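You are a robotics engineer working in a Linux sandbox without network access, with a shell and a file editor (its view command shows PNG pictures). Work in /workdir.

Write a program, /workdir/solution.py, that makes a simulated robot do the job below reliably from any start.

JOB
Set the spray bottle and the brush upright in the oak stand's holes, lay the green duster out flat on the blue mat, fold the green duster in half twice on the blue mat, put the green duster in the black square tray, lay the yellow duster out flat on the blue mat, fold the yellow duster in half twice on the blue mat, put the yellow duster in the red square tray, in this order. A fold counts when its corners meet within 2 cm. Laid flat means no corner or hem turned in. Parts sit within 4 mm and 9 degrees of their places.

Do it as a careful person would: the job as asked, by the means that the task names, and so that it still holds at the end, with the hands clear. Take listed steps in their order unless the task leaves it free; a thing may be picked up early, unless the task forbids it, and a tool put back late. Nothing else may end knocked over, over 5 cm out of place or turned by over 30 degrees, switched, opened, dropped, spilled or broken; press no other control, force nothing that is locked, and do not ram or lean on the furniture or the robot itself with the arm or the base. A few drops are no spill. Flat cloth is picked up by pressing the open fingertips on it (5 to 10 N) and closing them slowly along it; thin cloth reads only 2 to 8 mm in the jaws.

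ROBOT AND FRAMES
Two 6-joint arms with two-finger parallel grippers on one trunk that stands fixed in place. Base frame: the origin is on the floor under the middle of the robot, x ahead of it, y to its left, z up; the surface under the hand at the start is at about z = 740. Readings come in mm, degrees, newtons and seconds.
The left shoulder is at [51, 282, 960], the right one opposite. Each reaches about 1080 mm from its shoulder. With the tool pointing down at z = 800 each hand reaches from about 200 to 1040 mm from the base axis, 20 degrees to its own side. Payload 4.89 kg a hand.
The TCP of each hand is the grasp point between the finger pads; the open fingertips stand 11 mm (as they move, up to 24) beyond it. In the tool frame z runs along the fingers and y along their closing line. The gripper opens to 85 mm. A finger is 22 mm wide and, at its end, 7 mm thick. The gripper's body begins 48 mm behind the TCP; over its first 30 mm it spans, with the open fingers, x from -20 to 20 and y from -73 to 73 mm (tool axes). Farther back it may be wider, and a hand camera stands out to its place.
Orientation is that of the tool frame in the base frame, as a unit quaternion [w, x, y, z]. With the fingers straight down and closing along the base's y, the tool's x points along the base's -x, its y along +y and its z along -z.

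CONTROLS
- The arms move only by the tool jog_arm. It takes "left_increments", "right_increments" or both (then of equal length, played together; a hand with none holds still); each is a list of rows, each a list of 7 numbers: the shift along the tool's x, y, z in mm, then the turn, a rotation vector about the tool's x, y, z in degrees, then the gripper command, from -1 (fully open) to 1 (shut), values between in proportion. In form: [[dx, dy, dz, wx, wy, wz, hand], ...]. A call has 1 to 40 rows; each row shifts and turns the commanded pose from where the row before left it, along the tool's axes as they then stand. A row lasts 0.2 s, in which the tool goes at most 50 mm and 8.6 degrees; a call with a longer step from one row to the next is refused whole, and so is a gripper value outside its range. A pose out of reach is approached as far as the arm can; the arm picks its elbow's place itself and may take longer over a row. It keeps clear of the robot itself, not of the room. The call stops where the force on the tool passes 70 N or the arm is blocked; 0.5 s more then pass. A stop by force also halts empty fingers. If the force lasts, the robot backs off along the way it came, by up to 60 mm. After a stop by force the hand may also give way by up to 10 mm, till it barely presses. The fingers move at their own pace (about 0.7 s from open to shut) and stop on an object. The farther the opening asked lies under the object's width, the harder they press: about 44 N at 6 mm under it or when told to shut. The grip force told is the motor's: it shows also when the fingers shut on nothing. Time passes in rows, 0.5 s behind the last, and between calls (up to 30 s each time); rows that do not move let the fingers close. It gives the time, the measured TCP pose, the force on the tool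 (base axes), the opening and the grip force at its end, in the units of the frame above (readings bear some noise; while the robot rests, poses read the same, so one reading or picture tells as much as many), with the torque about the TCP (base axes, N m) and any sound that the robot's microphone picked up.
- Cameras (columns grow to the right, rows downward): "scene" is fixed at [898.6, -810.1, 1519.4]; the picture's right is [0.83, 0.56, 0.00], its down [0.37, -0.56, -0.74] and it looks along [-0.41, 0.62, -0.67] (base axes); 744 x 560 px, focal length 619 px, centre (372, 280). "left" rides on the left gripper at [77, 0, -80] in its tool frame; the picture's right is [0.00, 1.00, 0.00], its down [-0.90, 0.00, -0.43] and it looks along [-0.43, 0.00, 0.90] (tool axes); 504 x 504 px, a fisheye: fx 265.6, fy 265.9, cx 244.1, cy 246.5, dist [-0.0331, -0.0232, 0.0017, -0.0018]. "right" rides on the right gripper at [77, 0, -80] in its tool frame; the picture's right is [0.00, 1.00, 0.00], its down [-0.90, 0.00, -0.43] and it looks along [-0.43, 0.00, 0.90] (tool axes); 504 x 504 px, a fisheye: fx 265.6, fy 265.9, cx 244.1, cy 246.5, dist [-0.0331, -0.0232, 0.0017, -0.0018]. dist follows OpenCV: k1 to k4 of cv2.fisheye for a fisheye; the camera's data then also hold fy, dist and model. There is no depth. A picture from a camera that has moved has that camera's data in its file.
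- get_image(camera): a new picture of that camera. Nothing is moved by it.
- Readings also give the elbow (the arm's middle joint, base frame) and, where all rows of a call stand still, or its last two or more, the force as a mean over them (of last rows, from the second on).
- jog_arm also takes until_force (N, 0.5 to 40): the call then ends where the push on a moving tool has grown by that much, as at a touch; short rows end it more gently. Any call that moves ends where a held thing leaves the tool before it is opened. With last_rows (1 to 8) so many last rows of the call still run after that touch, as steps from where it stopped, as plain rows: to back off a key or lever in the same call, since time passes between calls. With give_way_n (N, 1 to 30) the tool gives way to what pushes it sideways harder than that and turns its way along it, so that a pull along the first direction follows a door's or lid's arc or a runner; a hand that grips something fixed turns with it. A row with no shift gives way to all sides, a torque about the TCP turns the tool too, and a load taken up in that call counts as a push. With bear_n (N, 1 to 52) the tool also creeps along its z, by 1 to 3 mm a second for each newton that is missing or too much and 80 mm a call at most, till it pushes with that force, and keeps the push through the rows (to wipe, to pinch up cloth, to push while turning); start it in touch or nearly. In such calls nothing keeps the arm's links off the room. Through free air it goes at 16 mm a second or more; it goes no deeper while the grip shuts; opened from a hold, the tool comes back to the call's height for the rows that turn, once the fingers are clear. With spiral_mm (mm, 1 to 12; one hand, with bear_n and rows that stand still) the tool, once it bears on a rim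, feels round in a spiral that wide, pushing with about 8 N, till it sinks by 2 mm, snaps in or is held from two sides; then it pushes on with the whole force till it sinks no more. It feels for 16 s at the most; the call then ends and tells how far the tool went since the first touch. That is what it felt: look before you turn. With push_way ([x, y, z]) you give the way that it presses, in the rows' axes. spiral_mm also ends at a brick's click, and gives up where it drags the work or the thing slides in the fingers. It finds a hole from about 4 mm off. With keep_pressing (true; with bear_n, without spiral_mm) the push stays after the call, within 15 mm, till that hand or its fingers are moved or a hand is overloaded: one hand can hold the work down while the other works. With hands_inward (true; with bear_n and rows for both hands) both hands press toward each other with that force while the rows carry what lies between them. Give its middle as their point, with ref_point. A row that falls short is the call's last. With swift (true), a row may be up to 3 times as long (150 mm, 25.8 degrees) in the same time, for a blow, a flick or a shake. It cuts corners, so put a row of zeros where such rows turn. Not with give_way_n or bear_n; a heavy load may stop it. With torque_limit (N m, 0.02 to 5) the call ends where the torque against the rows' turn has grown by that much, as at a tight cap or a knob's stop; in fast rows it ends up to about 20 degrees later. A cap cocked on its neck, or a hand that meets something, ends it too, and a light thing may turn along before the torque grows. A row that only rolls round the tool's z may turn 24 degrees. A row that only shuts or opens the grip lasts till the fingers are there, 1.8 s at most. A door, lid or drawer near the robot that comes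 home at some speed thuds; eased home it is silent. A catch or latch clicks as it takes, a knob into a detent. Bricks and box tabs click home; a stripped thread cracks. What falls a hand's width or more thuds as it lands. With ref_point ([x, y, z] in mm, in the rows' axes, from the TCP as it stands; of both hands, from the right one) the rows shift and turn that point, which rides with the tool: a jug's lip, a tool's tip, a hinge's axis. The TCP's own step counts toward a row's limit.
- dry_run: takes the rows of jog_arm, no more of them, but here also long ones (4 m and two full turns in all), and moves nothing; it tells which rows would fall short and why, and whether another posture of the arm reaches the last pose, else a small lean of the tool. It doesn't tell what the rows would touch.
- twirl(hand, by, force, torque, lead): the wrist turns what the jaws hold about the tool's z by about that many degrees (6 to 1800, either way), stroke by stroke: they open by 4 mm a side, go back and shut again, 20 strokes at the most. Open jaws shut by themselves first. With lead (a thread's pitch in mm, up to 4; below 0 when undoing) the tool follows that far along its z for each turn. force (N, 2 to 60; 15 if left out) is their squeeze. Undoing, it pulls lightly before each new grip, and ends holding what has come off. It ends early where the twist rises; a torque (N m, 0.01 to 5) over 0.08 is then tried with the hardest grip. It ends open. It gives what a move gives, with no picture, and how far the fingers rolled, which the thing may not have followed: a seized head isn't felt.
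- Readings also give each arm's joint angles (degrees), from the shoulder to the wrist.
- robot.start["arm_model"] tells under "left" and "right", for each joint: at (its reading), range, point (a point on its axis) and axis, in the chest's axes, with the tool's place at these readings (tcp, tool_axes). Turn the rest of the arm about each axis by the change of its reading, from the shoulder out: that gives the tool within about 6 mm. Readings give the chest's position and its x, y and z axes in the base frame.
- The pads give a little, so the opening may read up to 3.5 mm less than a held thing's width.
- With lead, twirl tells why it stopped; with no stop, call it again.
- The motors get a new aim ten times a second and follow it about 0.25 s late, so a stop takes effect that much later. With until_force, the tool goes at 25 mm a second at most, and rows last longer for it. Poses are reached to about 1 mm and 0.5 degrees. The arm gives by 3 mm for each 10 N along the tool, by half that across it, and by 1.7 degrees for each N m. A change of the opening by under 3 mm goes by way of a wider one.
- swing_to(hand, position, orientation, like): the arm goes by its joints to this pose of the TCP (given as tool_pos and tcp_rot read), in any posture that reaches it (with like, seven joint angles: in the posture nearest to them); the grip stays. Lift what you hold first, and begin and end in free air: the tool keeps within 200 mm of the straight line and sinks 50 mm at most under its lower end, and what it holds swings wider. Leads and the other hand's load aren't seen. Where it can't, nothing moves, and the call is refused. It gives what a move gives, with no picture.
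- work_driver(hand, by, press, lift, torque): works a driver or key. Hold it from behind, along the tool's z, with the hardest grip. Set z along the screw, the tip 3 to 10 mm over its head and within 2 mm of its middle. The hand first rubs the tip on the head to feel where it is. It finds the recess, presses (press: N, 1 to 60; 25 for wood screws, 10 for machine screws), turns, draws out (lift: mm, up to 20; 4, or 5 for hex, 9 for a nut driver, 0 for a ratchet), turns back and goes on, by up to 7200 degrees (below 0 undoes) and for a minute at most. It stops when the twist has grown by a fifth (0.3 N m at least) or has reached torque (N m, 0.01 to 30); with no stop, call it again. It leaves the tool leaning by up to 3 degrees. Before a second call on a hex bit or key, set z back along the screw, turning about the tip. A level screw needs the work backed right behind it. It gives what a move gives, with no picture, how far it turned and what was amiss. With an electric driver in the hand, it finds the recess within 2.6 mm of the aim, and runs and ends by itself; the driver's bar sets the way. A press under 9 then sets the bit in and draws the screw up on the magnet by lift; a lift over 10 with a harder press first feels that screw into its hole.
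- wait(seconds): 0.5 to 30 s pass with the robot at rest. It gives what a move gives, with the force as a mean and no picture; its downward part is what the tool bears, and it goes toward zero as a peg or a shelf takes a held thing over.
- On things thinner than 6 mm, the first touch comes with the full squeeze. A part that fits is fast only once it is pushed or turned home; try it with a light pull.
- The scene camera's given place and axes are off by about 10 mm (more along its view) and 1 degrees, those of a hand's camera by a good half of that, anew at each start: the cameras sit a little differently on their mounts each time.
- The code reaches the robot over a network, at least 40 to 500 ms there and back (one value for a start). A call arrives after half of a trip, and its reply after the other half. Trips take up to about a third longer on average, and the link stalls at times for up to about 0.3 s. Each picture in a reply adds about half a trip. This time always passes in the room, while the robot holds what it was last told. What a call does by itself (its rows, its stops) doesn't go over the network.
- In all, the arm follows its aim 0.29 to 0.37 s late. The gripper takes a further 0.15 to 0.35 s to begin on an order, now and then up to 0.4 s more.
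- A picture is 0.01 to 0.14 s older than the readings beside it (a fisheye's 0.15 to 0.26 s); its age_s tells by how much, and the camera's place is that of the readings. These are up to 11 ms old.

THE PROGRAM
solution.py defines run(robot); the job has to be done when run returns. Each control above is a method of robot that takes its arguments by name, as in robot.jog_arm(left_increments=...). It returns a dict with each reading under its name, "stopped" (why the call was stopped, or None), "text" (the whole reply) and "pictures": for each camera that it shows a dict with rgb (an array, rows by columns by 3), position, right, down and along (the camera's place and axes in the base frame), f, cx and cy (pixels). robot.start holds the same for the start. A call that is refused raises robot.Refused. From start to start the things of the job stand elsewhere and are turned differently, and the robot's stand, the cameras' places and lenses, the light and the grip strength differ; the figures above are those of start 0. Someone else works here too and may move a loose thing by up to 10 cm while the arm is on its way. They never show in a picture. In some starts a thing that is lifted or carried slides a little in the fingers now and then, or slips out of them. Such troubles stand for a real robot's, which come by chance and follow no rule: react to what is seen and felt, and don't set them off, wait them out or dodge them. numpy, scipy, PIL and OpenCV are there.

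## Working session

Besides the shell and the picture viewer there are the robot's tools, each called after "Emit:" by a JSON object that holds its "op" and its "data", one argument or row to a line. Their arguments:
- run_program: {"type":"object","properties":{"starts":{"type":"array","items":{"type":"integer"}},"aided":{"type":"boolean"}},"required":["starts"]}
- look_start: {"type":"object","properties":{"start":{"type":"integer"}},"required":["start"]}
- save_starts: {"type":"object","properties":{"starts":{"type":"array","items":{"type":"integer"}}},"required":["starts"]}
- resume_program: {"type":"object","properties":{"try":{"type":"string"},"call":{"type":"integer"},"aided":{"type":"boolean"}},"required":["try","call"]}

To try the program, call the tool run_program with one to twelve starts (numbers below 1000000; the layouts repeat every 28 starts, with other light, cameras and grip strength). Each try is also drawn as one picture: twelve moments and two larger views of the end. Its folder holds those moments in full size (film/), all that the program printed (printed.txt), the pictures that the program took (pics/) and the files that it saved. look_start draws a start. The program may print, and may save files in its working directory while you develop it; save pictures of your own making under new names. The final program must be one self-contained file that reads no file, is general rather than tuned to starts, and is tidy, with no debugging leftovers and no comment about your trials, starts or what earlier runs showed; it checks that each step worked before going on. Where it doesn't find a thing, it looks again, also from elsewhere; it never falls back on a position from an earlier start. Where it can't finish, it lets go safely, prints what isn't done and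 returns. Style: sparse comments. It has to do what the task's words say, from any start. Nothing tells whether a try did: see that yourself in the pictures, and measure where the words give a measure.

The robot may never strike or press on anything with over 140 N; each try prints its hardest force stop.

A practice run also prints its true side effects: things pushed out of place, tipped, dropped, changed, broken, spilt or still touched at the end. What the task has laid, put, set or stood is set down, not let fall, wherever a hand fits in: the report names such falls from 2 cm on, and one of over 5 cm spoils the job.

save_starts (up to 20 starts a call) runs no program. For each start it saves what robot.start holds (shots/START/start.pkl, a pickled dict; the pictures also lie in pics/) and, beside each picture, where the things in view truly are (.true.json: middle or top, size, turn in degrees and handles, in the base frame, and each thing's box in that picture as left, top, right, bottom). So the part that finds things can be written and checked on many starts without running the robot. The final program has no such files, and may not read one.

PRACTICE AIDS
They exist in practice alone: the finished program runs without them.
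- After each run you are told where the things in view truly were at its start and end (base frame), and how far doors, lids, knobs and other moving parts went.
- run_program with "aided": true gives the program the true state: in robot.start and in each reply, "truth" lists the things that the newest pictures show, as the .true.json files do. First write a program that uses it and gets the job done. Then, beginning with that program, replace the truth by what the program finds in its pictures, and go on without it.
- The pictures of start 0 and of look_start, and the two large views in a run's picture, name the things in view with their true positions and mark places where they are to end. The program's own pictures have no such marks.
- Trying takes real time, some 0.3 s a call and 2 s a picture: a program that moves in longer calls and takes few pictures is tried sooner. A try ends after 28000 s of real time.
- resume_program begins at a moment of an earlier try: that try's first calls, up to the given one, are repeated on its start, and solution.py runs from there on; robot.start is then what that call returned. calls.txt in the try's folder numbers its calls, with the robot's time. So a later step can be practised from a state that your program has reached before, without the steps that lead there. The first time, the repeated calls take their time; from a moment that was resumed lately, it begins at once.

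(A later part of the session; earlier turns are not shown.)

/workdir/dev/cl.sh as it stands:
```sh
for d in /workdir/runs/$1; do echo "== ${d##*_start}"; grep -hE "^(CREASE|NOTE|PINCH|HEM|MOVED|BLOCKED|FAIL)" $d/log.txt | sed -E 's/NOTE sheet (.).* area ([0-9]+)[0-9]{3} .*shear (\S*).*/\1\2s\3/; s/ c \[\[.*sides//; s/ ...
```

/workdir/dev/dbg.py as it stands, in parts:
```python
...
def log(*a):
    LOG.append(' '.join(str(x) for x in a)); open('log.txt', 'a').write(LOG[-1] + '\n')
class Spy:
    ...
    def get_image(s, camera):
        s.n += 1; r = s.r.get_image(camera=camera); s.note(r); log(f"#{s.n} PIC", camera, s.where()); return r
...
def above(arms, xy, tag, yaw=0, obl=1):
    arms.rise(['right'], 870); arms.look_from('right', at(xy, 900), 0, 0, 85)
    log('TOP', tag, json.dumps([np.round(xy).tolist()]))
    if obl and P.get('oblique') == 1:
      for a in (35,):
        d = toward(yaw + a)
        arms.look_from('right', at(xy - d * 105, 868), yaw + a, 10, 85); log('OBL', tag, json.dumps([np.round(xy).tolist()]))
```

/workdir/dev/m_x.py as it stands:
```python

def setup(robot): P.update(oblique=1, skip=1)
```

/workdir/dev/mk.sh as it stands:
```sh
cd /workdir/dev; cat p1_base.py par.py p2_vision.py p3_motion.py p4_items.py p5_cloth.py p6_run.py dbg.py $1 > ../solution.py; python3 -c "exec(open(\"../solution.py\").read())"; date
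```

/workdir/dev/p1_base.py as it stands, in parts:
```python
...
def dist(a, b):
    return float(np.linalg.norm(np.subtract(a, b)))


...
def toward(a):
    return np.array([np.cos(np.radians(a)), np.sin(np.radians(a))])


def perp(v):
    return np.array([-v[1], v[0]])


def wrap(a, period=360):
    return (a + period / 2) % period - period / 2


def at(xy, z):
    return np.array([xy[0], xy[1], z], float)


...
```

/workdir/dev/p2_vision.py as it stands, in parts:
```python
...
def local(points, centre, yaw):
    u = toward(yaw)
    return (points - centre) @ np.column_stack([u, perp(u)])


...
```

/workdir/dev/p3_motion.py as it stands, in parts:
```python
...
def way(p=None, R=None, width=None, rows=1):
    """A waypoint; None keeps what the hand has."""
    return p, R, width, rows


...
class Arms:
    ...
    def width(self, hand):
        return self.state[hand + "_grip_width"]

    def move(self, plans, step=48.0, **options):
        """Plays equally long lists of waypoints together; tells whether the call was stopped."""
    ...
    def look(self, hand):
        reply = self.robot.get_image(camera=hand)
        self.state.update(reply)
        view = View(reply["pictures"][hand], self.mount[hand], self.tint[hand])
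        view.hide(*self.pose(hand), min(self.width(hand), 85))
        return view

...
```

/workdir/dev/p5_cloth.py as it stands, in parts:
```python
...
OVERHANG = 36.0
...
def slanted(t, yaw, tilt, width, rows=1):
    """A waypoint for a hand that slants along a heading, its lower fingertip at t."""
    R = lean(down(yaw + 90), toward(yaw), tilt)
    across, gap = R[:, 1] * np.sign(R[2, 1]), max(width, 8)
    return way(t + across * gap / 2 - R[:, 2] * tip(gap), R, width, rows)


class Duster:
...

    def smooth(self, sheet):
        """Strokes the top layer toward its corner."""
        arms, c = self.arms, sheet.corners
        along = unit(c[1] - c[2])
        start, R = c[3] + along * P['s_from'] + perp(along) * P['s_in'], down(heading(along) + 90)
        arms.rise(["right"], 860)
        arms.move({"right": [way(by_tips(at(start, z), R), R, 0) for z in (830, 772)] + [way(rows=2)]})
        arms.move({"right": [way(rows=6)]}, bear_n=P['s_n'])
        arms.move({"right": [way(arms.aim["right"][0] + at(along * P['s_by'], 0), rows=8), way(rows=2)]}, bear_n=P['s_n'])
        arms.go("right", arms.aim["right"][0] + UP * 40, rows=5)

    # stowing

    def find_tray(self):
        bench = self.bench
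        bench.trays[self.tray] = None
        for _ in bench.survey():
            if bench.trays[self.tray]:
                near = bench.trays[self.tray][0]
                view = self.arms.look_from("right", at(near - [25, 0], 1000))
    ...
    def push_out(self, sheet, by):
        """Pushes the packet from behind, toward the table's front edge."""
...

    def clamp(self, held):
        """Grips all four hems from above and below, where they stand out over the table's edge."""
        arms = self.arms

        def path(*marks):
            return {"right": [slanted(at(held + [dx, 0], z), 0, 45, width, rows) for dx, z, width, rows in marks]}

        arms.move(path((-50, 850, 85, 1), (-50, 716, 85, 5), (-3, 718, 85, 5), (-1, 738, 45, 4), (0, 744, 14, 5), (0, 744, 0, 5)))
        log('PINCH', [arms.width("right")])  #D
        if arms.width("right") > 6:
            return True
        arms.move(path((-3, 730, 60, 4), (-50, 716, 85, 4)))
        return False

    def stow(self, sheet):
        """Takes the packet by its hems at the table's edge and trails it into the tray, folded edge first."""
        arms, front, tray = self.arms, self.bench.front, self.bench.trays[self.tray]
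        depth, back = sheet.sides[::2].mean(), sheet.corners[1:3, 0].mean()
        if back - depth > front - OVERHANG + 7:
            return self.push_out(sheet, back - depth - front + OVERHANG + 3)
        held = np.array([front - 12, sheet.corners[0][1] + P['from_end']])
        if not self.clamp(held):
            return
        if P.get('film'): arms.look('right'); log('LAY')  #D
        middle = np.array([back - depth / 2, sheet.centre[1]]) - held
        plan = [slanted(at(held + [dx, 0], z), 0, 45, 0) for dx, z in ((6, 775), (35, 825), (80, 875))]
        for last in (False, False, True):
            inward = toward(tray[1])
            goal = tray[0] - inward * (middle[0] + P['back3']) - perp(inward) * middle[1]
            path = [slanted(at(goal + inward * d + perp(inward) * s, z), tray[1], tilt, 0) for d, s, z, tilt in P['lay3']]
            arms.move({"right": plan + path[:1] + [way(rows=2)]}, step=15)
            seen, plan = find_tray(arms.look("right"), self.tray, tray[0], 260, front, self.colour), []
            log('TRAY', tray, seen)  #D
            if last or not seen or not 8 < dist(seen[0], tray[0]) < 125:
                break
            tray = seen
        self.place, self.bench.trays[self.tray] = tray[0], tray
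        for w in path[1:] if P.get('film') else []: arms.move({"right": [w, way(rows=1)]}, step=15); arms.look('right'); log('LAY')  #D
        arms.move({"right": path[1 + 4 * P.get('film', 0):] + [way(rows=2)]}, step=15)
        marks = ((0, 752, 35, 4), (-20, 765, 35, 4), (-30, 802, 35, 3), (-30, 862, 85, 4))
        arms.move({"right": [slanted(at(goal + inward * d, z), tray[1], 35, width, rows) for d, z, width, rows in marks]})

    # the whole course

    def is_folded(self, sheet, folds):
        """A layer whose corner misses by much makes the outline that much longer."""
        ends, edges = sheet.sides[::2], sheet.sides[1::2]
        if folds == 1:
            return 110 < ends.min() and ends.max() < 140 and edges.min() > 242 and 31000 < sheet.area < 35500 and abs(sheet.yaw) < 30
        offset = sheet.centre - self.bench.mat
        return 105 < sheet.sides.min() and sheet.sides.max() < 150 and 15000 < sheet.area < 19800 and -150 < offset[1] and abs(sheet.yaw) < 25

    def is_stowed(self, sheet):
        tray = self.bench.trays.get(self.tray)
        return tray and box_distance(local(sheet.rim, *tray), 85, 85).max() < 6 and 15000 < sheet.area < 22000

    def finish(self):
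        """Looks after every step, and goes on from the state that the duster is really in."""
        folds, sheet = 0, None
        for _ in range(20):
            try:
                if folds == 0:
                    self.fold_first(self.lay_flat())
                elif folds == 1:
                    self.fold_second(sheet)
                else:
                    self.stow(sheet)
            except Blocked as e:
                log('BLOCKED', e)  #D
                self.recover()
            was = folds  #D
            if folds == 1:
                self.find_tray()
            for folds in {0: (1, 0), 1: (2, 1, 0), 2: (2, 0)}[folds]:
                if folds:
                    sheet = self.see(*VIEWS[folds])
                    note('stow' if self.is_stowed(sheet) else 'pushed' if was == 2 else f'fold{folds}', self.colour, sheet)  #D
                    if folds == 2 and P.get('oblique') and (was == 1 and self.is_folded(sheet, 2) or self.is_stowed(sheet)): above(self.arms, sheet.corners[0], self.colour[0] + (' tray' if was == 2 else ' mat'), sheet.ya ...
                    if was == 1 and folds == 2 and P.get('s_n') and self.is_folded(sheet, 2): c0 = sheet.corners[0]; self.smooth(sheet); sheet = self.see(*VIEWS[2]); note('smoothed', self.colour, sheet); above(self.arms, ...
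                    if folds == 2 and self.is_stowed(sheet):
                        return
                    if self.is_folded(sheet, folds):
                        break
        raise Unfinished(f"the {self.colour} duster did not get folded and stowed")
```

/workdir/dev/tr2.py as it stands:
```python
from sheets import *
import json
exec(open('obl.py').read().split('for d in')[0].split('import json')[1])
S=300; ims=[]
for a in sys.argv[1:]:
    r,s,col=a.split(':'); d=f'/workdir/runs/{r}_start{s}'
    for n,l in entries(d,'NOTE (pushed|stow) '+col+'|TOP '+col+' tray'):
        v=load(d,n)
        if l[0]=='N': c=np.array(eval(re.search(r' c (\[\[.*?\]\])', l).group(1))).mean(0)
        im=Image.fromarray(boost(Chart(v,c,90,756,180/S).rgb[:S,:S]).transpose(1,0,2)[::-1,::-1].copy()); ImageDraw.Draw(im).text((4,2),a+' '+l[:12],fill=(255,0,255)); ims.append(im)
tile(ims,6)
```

View /workdir/v/m.png

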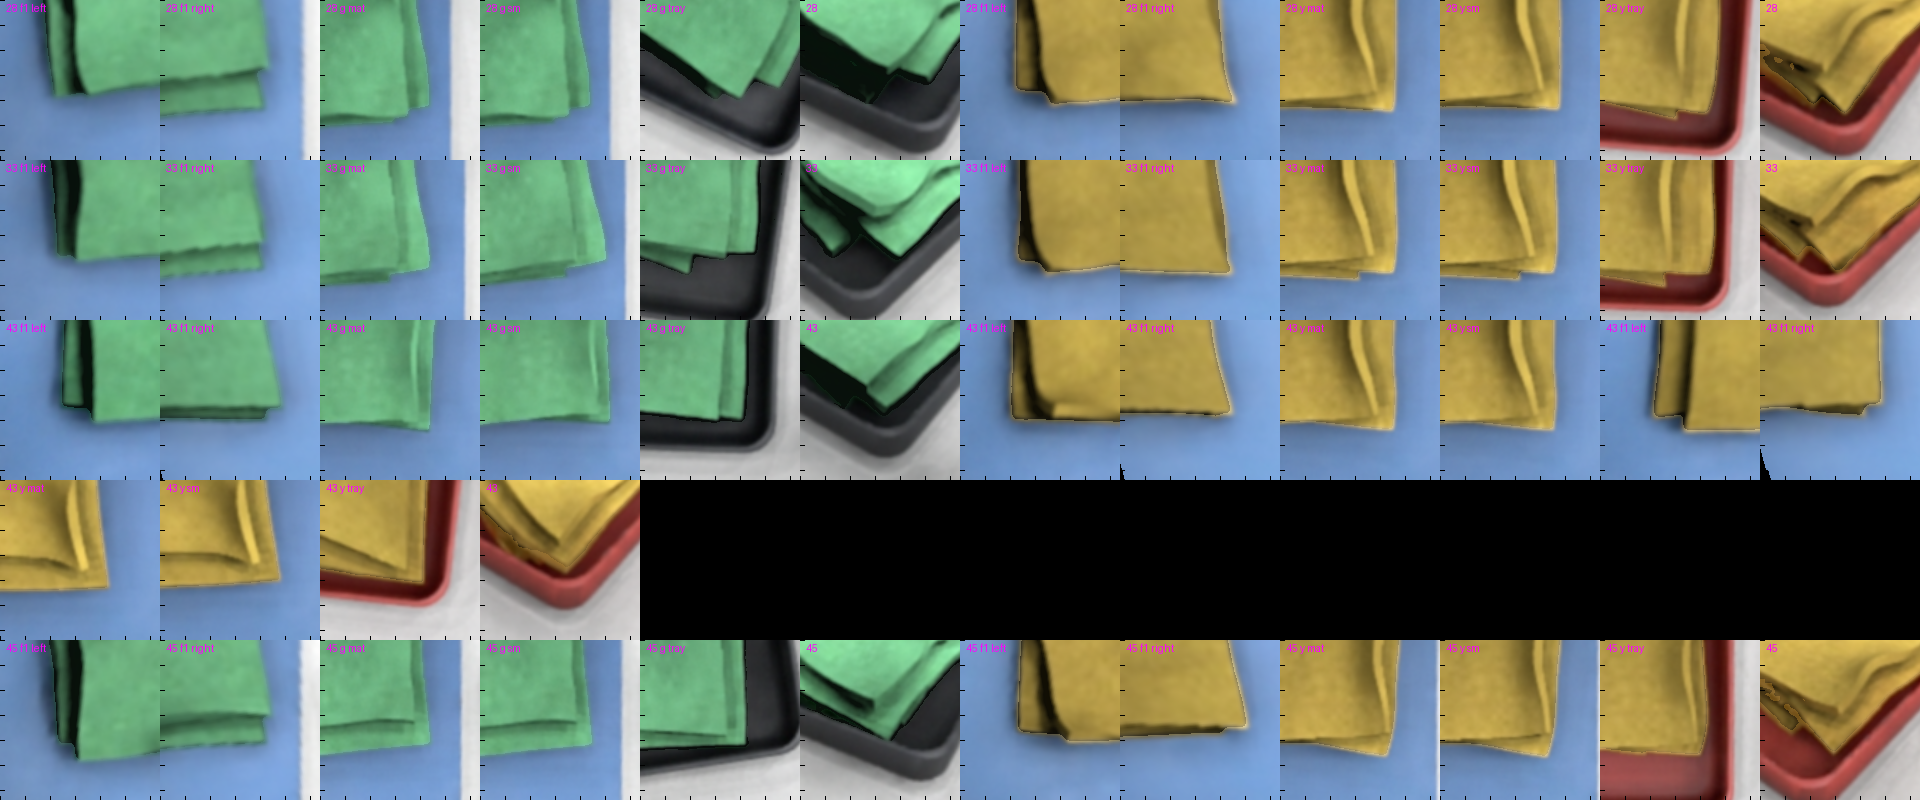

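```bash
cd /workdir/dev; cat > par.py <<'E'

P = dict(w=36, d=26, w1=30, d1=19.5, in1=19, short1=19, skew1=2, bias=9, arc1=102.5, tilt1=30, rise1=7, gap=30, span1=130.5, gain1=1.0, tol1=2,
         in2=50, w2=39, d2=28, t2=10, f2=9, least2=4, short2=2.5, pull2=2, z2=770, arc2=94.5, tilt2=48, rise2=0, span2=140.5, gain2=0.6, tol2=3,
         k1=1.5, slant=7, twist=0.6, k2=1.2, low2=0, from_end=36, back3=-11,
         lay3=((88, 0, 875, 40), (85, 0, 845, 40), (52, 0, 803, 40), (24, 0, 774, 38), (0, 0, 752, 35)))

E
sh mk.sh m_x.py
```

```text
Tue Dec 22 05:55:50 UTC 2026
```

Emit:
{"op": "run_program", "data": {
  "starts": [28,33,45,43]
}}

```text
start 28: the program ran to its end; ended at 494 s after 247 calls; force stops 0; side effects: none; picture: runs/043_start28/film.png
truly, at the start (base frame, mm): oak stand middle [600.0, -470.0, 756.0], turned 178.0 degrees; spray bottle middle [474.0, -480.0, 790.0], turned -56.0 degrees; dusting brush middle [416.0, -438.0, 780.0], turned -108.0 degrees; green duster middle [512.0, 360.0, 751.0]; blue mat top [635.0, 45.0, 742.0], turned -90.0 degrees; duster tray black top [513.0, -275.0, 744.0], turned -26.0 degrees; yellow duster middle [791.0, 385.0, 753.0]; duster tray red top [757.0, -238.0, 744.0], turned -95.0 degrees; square tray middle [513.0, -275.0, 750.0], turned -26.0 degrees; square tray middle [757.0, -238.0, 750.0], turned -95.0 degrees
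truly, at the end (base frame, mm): oak stand middle [600.0, -470.0, 756.0], turned 178.0 degrees; spray bottle middle [474.0, -480.0, 790.0], turned -56.0 degrees; dusting brush middle [416.0, -438.0, 780.0], turned -108.0 degrees; green duster middle [516.0, -279.0, 759.0]; blue mat top [635.0, 45.0, 742.0], turned -90.0 degrees; duster tray black top [513.0, -275.0, 744.0], turned -26.0 degrees; yellow duster middle [758.0, -240.0, 761.0]; duster tray red top [757.0, -238.0, 744.0], turned -95.0 degrees; square tray middle [513.0, -275.0, 750.0], turned -26.0 degrees

start 33: the program ran to its end; ended at 950 s after 419 calls; force stops 0; side effects: none; picture: runs/043_start33/film.png
truly, at the start (base frame, mm): oak stand middle [559.0, -497.0, 756.0], turned 85.0 degrees; spray bottle middle [799.0, -458.0, 790.0], turned 27.0 degrees; dusting brush middle [659.0, -470.0, 780.0], turned -172.0 degrees; green duster middle [558.0, 307.0, 751.0]; blue mat top [685.0, -5.0, 742.0], turned -90.0 degrees; duster tray black top [565.0, -316.0, 744.0], turned -98.0 degrees; yellow duster middle [822.0, 361.0, 753.0]; duster tray red top [780.0, -290.0, 744.0], turned -92.0 degrees
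truly, at the end (base frame, mm): oak stand middle [559.0, -497.0, 756.0], turned 85.0 degrees; spray bottle middle [799.0, -458.0, 790.0], turned 27.0 degrees; dusting brush middle [659.0, -470.0, 780.0], turned -172.0 degrees; green duster middle [569.0, -319.0, 759.0]; blue mat top [685.0, -5.0, 742.0], turned -90.0 degrees; duster tray black top [565.0, -316.0, 744.0], turned -98.0 degrees; yellow duster middle [786.0, -291.0, 760.0]; duster tray red top [780.0, -290.0, 744.0], turned -92.0 degrees; square tray middle [565.0, -316.0, 750.0], turned -98.0 degrees

start 45: the program ran to its end; ended at 649 s after 288 calls; force stops 0; side effects: none; picture: runs/043_start45/film.png
truly, at the start (base frame, mm): oak stand middle [716.0, -435.0, 756.0], turned 93.0 degrees; spray bottle middle [530.0, -473.0, 790.0], turned -49.0 degrees; dusting brush middle [637.0, -410.0, 780.0], turned 148.0 degrees; green duster middle [569.0, 412.0, 751.0]; blue mat top [685.0, 45.0, 742.0], turned -90.0 degrees; duster tray black top [573.0, -245.0, 744.0], turned -81.0 degrees; yellow duster middle [836.0, 399.0, 753.0]; duster tray red top [780.0, -235.0, 744.0], turned -90.0 degrees; square tray middle [573.0, -245.0, 750.0], turned -81.0 degrees; square tray middle [780.0, -235.0, 750.0], turned -90.0 degrees
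truly, at the end (base frame, mm): oak stand middle [716.0, -435.0, 756.0], turned 93.0 degrees; spray bottle middle [530.0, -473.0, 790.0], turned -49.0 degrees; dusting brush middle [637.0, -410.0, 780.0], turned 148.0 degrees; green duster middle [573.0, -244.0, 760.0]; blue mat top [685.0, 45.0, 742.0], turned -90.0 degrees; duster tray black top [573.0, -245.0, 744.0], turned -81.0 degrees; yellow duster middle [787.0, -236.0, 759.0]; duster tray red top [780.0, -235.0, 744.0], turned -90.0 degrees; square tray middle [573.0, -245.0, 750.0], turned -81.0 degrees

start 43: the program ran to its end; ended at 490 s after 221 calls; force stops 0; side effects: none; picture: runs/043_start43/film.png
truly, at the start (base frame, mm): oak stand middle [844.0, -474.0, 756.0], turned -24.0 degrees; spray bottle middle [530.0, -463.0, 790.0], turned 12.0 degrees; dusting brush middle [616.0, -480.0, 780.0], turned 95.0 degrees; green duster middle [623.0, 338.0, 751.0]; blue mat top [735.0, -5.0, 742.0], turned -90.0 degrees; duster tray black top [617.0, -329.0, 744.0], turned -92.0 degrees; yellow duster middle [895.0, 297.0, 753.0]; duster tray red top [855.0, -305.0, 744.0], turned -96.0 degrees; square tray middle [617.0, -329.0, 750.0], turned -92.0 degrees; square tray middle [855.0, -305.0, 750.0], turned -96.0 degrees
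truly, at the end (base frame, mm): oak stand middle [844.0, -474.0, 756.0], turned -24.0 degrees; spray bottle middle [530.0, -463.0, 790.0], turned 12.0 degrees; dusting brush middle [616.0, -480.0, 780.0], turned 95.0 degrees; green duster middle [620.0, -332.0, 759.0]; blue mat top [735.0, -5.0, 742.0], turned -90.0 degrees; duster tray black top [617.0, -329.0, 744.0], turned -92.0 degrees; yellow duster middle [854.0, -309.0, 760.0]; duster tray red top [854.0, -305.0, 744.0], turned -96.0 degrees; square tray middle [617.0, -329.0, 750.0], turned -92.0 degrees
```

```bash
cd /workdir/dev; python3 o2.py '043*' 10; sh cl.sh '043*'
```

```text
== 28
g49s-2|MOVED|g49s-3|p[5.8,6.8]|g64s-3|p[3.6,3.3]|e0.0t0 [-3 2] [6.6 -0.2]|e3.2t0 [-2 2] [2.7 -1.6]|fold1 [116 265 125 258] A327 |p[6.8]|e0.0t0 [-4] [-2.1]|fold2 [122 138 122 133] A168 |pushed [125 135 119 118] A161 |p[15.4] stow [125 135 125 115] A172 
y45s-10|MOVED|y45s-11|p[5.7,5.2]|y64s-7|p[5.5,3.3]|y65s6|p[5.2,5.6]|y65s-6|p[4.8,4.2]|e0.0t0 [-5 -3] [4.5 -2.6]|fold1 [126 268 129 257] A329 |p[7.7]|e0.0t0 [-3] [3.3]|e2.0t0 [-3] [0.8]|fold2 [123 137 129 131] A172 |pushed [122 136 128 119] A165 |p[13.1] stow [124 132 130 110] A167 
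== 33
g48s-3|MOVED|g49s-3|p[4.5,4.5]|g65s-4|p[4.5,3.6]|e0.0t0 [-4 1] [10.1 -0.1]|e5.0t2 [-3 1] [2.9 -0.2]|fold1 [116 268 125 254] A329 |p[7.7]|e0.0t0 [-3] [-5.2]|fold2 [122 132 124 134] A168 |pushed [116 133 118 122] A158 |p[15.9] stow [125 135 126 115] A170 
y45s-9|MOVED|y45s-9|p[4.9,5.3]|y56s9|p[4.3,5.8]|y65s5|p[4.0,5.1]|y65s-8|p[4.4,3.6]|BLOCKED stopped in row 6 (right hand): the held thing left the tool; the commanded pose is now the measured one|fold1 [252 242 247 253] A629 |y65s-11|p[5.3,5.3]|y65s4|p[4.5,5.8]|y66s-8|p[4.5,2.7]|e0.0t0 [-2 -7] [-1.5 0.4]|fold1 [129 269 126 258] A331 |p[7.9]|e0.0t0 [-4] [1.8]|fold2 [122 136 128 133] A176 |pushed [125 135 123 113] A168 |p[8.8]|pushed [119 134 109 153] A184 |y19s6|p[5.5]|y35s11|p[3.6]|y34s42|p[3.2]|y37s95|p[5.6,3.3]|y65s3|p[5.5,3.9]|y65s-6|p[3.4,4.2]|e0.0t0 [-5 -2] [-0.5 -0.2]|fold1 [126 269 127 260] A331 |p[6.7]|e0.0t0 [-4] [2.9]|fold2 [122 137 128 129] A172 |pushed [121 136 125 115] A162 |p[14.6] stow [128 135 129 107] A170 
== 43
g49s-3|p[4.0,6.0]|g66s-1|p[6.6,4.6]|e0.0t0 [-12 -2] [1.5 -3.4]|fold1 [119 264 124 262] A331 |p[7.8]|e0.0t0 [-1] [-1.3]|fold2 [123 140 131 132] A174 |pushed [121 138 129 123] A168 |p[11.5] stow [128 139 137 111] A174 
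y45s-13|MOVED|y46s-13|p[7.4,3.7]|y56s7|p[6.5,3.2]|y64s8|p[3.2,7.7]|y66s-4|p[4.4,3.6]|e0.0t0 [-4 -4] [3.3 -1.4]|fold1 [115 268 129 257] A329 |p[7.4]|e0.0t0 [-6] [2.1]|fold2 [126 138 130 130] A174 |pushed [120 136 128 124] A167 |p[12.9] stow [124 133 133 101] A161 
== 45
g49s-3|MOVED|g49s-3|p[7.4,8.9]|g65s-3|p[2.8,5.1]|e0.0t0 [-3 0] [3.8 -inf]|fold1 [245 251 248 250] A632 |g65s-5|p[2.9,6.1]|e0.0t0 [-2 -2] [10.3 1.1]|e5.7t1 [-3 -1] [7.2 0.8]|e8.4t1 [-3 0] [5.6 0.6]|fold1 [122 270 119 259] A331 |p[7.9]|e0.0t0 [-2] [-4.3]|fold2 [122 133 122 137] A171 |pushed [110 133 117 122] A156 |p[16.2] stow [133 136 125 115] A178 
y46s-9|p[6.9]|y62s-2|p[6.0,5.7]|y65s-2|p[2.5,5.1]|BLOCKED stopped in row 4 (right hand): the held thing left the tool; the commanded pose is now the measured one|fold1 [249 241 249 256] A622 |y64s1|p[6.6,3.6]|y65s-5|p[4.4,5.0]|e0.0t0 [-3 0] [7.6 8.5]|e8.1t0 [-2 -4] [-1 3.1]|fold1 [124 269 126 260] A328 |p[8.0]|e0.0t0 [-4] [-0.7]|fold2 [125 138 131 131] A175 |pushed [128 137 132 120] A170 |p[13.1] stow [132 136 134 104] A171 
```

View /workdir/v/m.png

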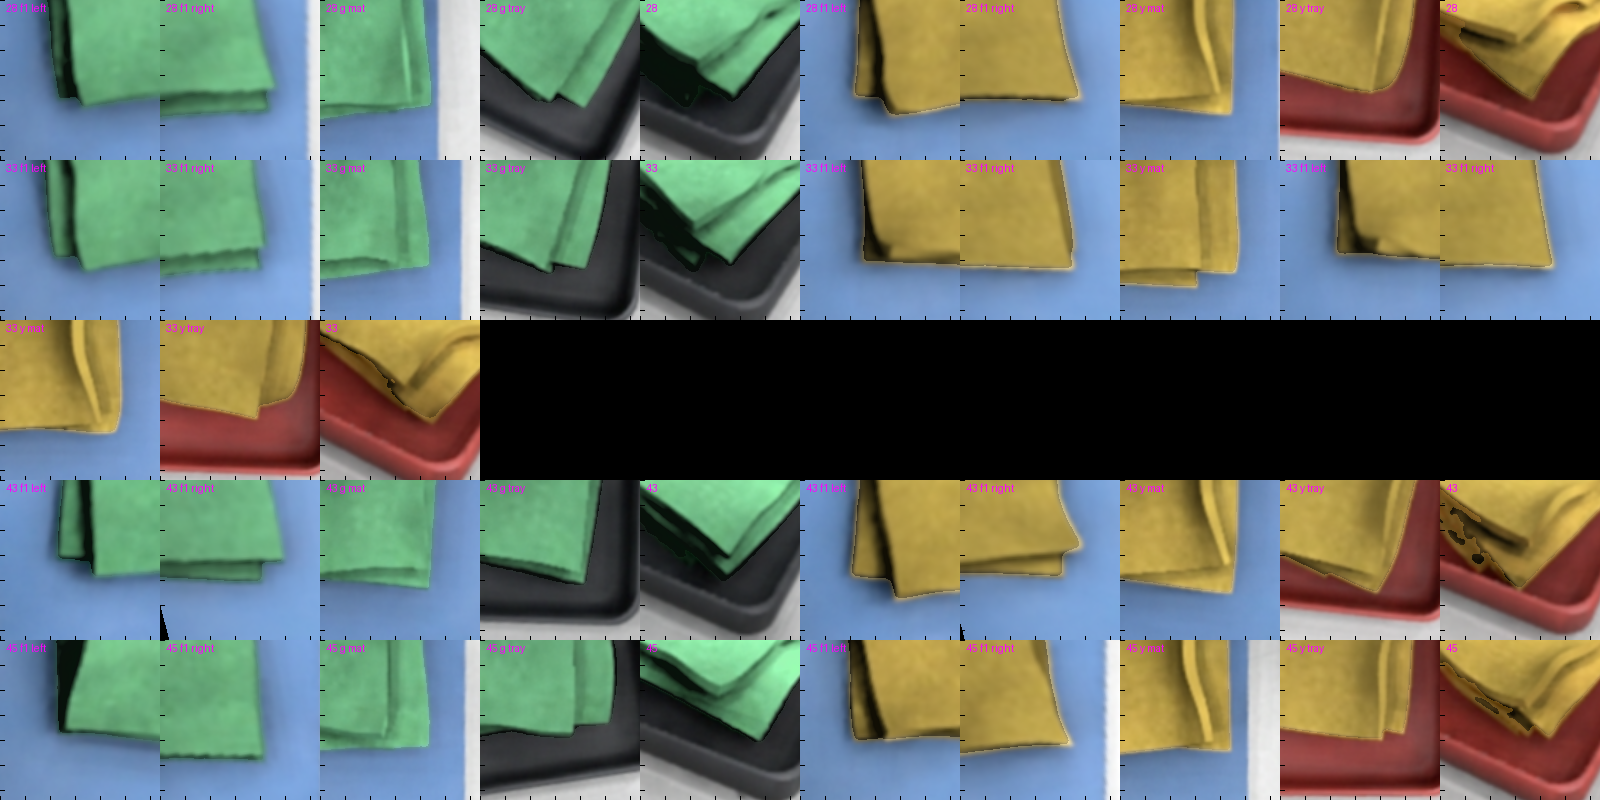

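```bash
cd /workdir/dev; cp p5_cloth.py old6_p5.py; python3 - <<'E'
s=open('p5_cloth.py').read()
a=s.index('    def clamp(self, held):'); b=s.index('    # the whole course')
new='''    def clamp(self, held):
        """Grips all four corners from above and below, where they stand out over the table's edge."""
        arms = self.arms

        def path(*marks):
            return {"right": [slanted(at(held + toward(P['cyaw']) * d, z), P['cyaw'], 45, width, rows) for d, z, width, rows in marks]}

        arms.move(path((-60, 850, 85, 1), (-60, 716, 85, 5), (-3, 718, 85, 5), (-1, 738, 45, 4), (0, 744, 14, 5), (0, 744, 0, 5)))
        log('PINCH', [arms.width("right")])  #D
        if arms.width("right") > 6:
            return True
        arms.move(path((-3, 730, 60, 4), (-60, 716, 85, 4)))
        return False

    def stow(self, sheet):
        """Takes the packet by its corners at the table's edge and trails it into the tray along its diagonal."""
        arms, front, tray = self.arms, self.bench.front, self.bench.trays[self.tray]
        depth, back = sheet.sides[::2].mean(), sheet.corners[1:3, 0].mean()
        if back - depth > front - OVERHANG + 7:
            return self.push_out(sheet, back - depth - front + OVERHANG + 3)
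        held = np.array([front - P['off'], sheet.corners[0][1] + P['from_end']])
        if not self.clamp(held):
            return
        if P.get('film'): arms.look('right'); log('LAY')  #D
        middle = local(np.array([back - depth / 2, sheet.centre[1]]), held, 45)
        plan = [slanted(at(held + toward(45) * d, z), P['cyaw'], 45, 0) for d, z in ((6, 775), (35, 825), (80, 875), (110, 930))]
        for last in (False, False, True):
            yaw = wrap(tray[1] - 25, 90) - 20
            inward = toward(yaw)
            goal = tray[0] - inward * (middle[0] + P['back3']) - perp(inward) * middle[1]
            path = [slanted(at(goal + inward * d, z), yaw + P['cyaw'] - 45, tilt, 0) for d, z, tilt in P['lay3']]
            arms.move({"right": plan + path[:1] + [way(rows=2)]}, step=15)
            seen, plan = find_tray(arms.look("right"), self.tray, tray[0], 260, front, self.colour), []
            log('TRAY', tray, seen)  #D
            if P.get('film'): log('LAY'); arms.robot.get_image(camera='scene')  #D
            if last or not seen or not 8 < dist(seen[0], tray[0]) < 125:
                break
            tray = seen
        self.place, self.bench.trays[self.tray] = tray[0], tray
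        for w in path[1:] if P.get('film') else []: arms.move({"right": [w, way(rows=1)]}, step=15); arms.look('right'); log('LAY')  #D
        arms.move({"right": path[1 + 5 * P.get('film', 0):] + [way(rows=2)]}, step=15)
        marks = ((0, 752, 35, 4), (-20, 765, 35, 4), (-30, 802, 35, 3), (-30, 862, 85, 4))
        arms.move({"right": [slanted(at(goal + inward * d, z), yaw + P['cyaw'] - 45, 35, width, rows) for d, z, width, rows in marks]})
        if P.get('oblique'): above(arms, tray[0] - inward * 88, self.colour[0] + ' tray', yaw - 35, 1)  #D

'''
s=s[:a]+new+s[b:]
s=s.replace("(was == 1 and self.is_folded(sheet, 2) or self.is_stowed(sheet))","(was == 1 and self.is_folded(sheet, 2))")
# drop smooth
a=s.index('    def smooth(self, sheet):'); b=s.index('    # stowing')
s=s[:a]+s[b:]
s=''.join(l for l in s.splitlines(True) if "P.get('s_n')" not in l)
open('p5_cloth.py','w').write(s)
E
cat > par.py <<'E'

P = dict(w=36, d=26, w1=30, d1=19.5, in1=19, short1=19, skew1=2, bias=9, arc1=102.5, tilt1=30, rise1=7, gap=30, span1=130.5, gain1=1.0, tol1=2,
         in2=50, w2=39, d2=28, t2=10, f2=9, least2=4, short2=2.5, pull2=2, z2=770, arc2=94.5, tilt2=48, rise2=0, span2=140.5, gain2=0.6, tol2=3,
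         k1=1.5, slant=7, twist=0.6, k2=1.2, low2=0, from_end=29, off=13, cyaw=45, back3=-11,
         lay3=((122, 925, 40), (119, 880, 40), (85, 842, 40), (52, 805, 40), (24, 774, 38), (0, 752, 35)))

E
echo "
def setup(robot): P.update(oblique=1, skip=1, film=1)" > m_x.py; sh mk.sh m_x.py
```

```text
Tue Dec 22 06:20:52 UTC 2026
```

Emit:
{"op": "run_program", "data": {
  "starts": [28,43]
}}

```text
start 28: the program ran to its end; ended at 844 s after 439 calls; force stops 0; side effects: none; picture: runs/044_start28/film.png
truly, at the start (base frame, mm): oak stand middle [600.0, -470.0, 756.0], turned 178.0 degrees; spray bottle middle [474.0, -480.0, 790.0], turned -56.0 degrees; dusting brush middle [416.0, -438.0, 780.0], turned -108.0 degrees; green duster middle [512.0, 360.0, 751.0]; blue mat top [635.0, 45.0, 742.0], turned -90.0 degrees; duster tray black top [513.0, -275.0, 744.0], turned -26.0 degrees; yellow duster middle [791.0, 385.0, 753.0]; duster tray red top [757.0, -238.0, 744.0], turned -95.0 degrees; square tray middle [513.0, -275.0, 750.0], turned -26.0 degrees; square tray middle [757.0, -238.0, 750.0], turned -95.0 degrees
truly, at the end (base frame, mm): oak stand middle [600.0, -470.0, 756.0], turned 178.0 degrees; spray bottle middle [474.0, -480.0, 790.0], turned -56.0 degrees; dusting brush middle [416.0, -438.0, 780.0], turned -108.0 degrees; green duster middle [509.0, -271.0, 758.0]; blue mat top [635.0, 45.0, 742.0], turned -90.0 degrees; duster tray black top [513.0, -275.0, 744.0], turned -26.0 degrees; yellow duster middle [758.0, -237.0, 757.0]; duster tray red top [757.0, -237.0, 744.0], turned -95.0 degrees; square tray middle [513.0, -275.0, 750.0], turned -26.0 degrees

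start 43: the program ran to its end; ended at 532 s after 263 calls; force stops 0; side effects: none; picture: runs/044_start43/film.png
truly, at the start (base frame, mm): oak stand middle [844.0, -474.0, 756.0], turned -24.0 degrees; spray bottle middle [530.0, -463.0, 790.0], turned 12.0 degrees; dusting brush middle [616.0, -480.0, 780.0], turned 95.0 degrees; green duster middle [623.0, 338.0, 751.0]; blue mat top [735.0, -5.0, 742.0], turned -90.0 degrees; duster tray black top [617.0, -329.0, 744.0], turned -92.0 degrees; yellow duster middle [895.0, 297.0, 753.0]; duster tray red top [855.0, -305.0, 744.0], turned -96.0 degrees; square tray middle [617.0, -329.0, 750.0], turned -92.0 degrees; square tray middle [855.0, -305.0, 750.0], turned -96.0 degrees
truly, at the end (base frame, mm): oak stand middle [844.0, -474.0, 756.0], turned -24.0 degrees; spray bottle middle [530.0, -463.0, 790.0], turned 12.0 degrees; dusting brush middle [616.0, -480.0, 780.0], turned 95.0 degrees; green duster middle [613.0, -324.0, 756.0]; blue mat top [735.0, -5.0, 742.0], turned -90.0 degrees; duster tray black top [617.0, -329.0, 744.0], turned -92.0 degrees; yellow duster middle [854.0, -302.0, 757.0]; duster tray red top [854.0, -305.0, 744.0], turned -96.0 degrees; square tray middle [617.0, -329.0, 750.0], turned -92.0 degrees
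```

```bash
cd /workdir/dev; python3 o2.py '044*' 10; cp ../v/m.png ../v/a.png; sh cl.sh '044*'; python3 tr2.py 044:28:g 044:28:y 044:43:g 044:43:y; python3 -c "
from PIL import Image
a=Image.open('../v/a.png'); b=Image.open('../v/m.png'); M=Image.new('RGB',(max(a.width,b.width),a.height+b.height)); M.paste(a,(0,0)); M.paste(b,(0,a.height)); M.save('../v/m.png')"
```

```text
== 28
g48s-3|MOVED|g49s-2|p[5.4,6.3]|g64s-0|p[1.0,4.1]|fold1 [245 249 243 250] A619 |g64s-2|p[4.5,6.7]|e0.0t0 [-3 3] [11.7 1.2]|e6.4t2 [-5 4] [4.4 -3.8]|fold1 [113 269 118 261] A327 |p[7.2]|e0.0t0 [-4] [-3.5]|fold2 [123 138 127 131] A171 |pushed [123 136 123 119] A165 |p[0.1]|pushed [80.7 141 93.5 108] A129 |g14s-4|p[2.6]|g28s16|p[5.7,7.1]|g46s12|p[3.2,5.0]|g66s1|p[4.3,4.4]|e0.0t0 [-4 -4] [1.3 -3.3]|fold1 [121 267 127 259] A334 |p[6.8]|e0.0t0 [-5] [7.5]|e4.5t0 [-5] [2.5]|fold2 [129 122 125 132] A163 |pushed [127 123 122 125] A159 |p[1.1]|pushed [118 123 123 120] A156 |p[13.9]|BLOCKED the right hand fell short stow [126 126 126 134] A175 
y45s-9|MOVED|y45s-10|p[3.7,5.2]|y56s9|p[3.6,3.2]|y65s5|p[3.1,5.6]|y65s-6|p[4.3,3.0]|e0.0t0 [-3 -8] [-2 -8.5]|e-5.0t0 [-3 0] [0.5 -inf]|fold1 [246 248 247 253] A628 |y65s-8|p[4.0,3.7]|e0.0t0 [0 0] [4.5 -0.9]|fold1 [123 268 129 257] A329 |p[7.2]|e0.0t0 [-4] [1.2]|fold2 [125 138 129 129] A173 |pushed [121 138 128 124] A168 |p[12.0] stow [138 130 134 121] A177 
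== 43
g49s-3|p[4.1,6.5]|g66s-3|p[3.2,2.9]|e0.0t0 [-8 -4] [-0.5 -0.7]|fold1 [122 265 121 266] A330 |p[7.5]|e0.0t0 [-1] [1.5]|fold2 [124 138 130 130] A173 |pushed [121 137 128 122] A167 |p[11.3] stow [143 135 137 123] A187 
y45s-13|MOVED|y45s-13|p[2.8,3.9]|y64s-6|p[5.5,3.0]|y65s4|p[4.6,5.8]|y65s-5|p[5.2,4.6]|e0.0t0 [-6 0] [-1.1 1.1]|fold1 [120 268 120 261] A330 |p[7.3]|e0.0t0 [-4] [-1.1]|fold2 [125 130 132 130] A170 |pushed [129 133 129 118] A167 |p[11.3] stow [133 130 123 131] A176 
```

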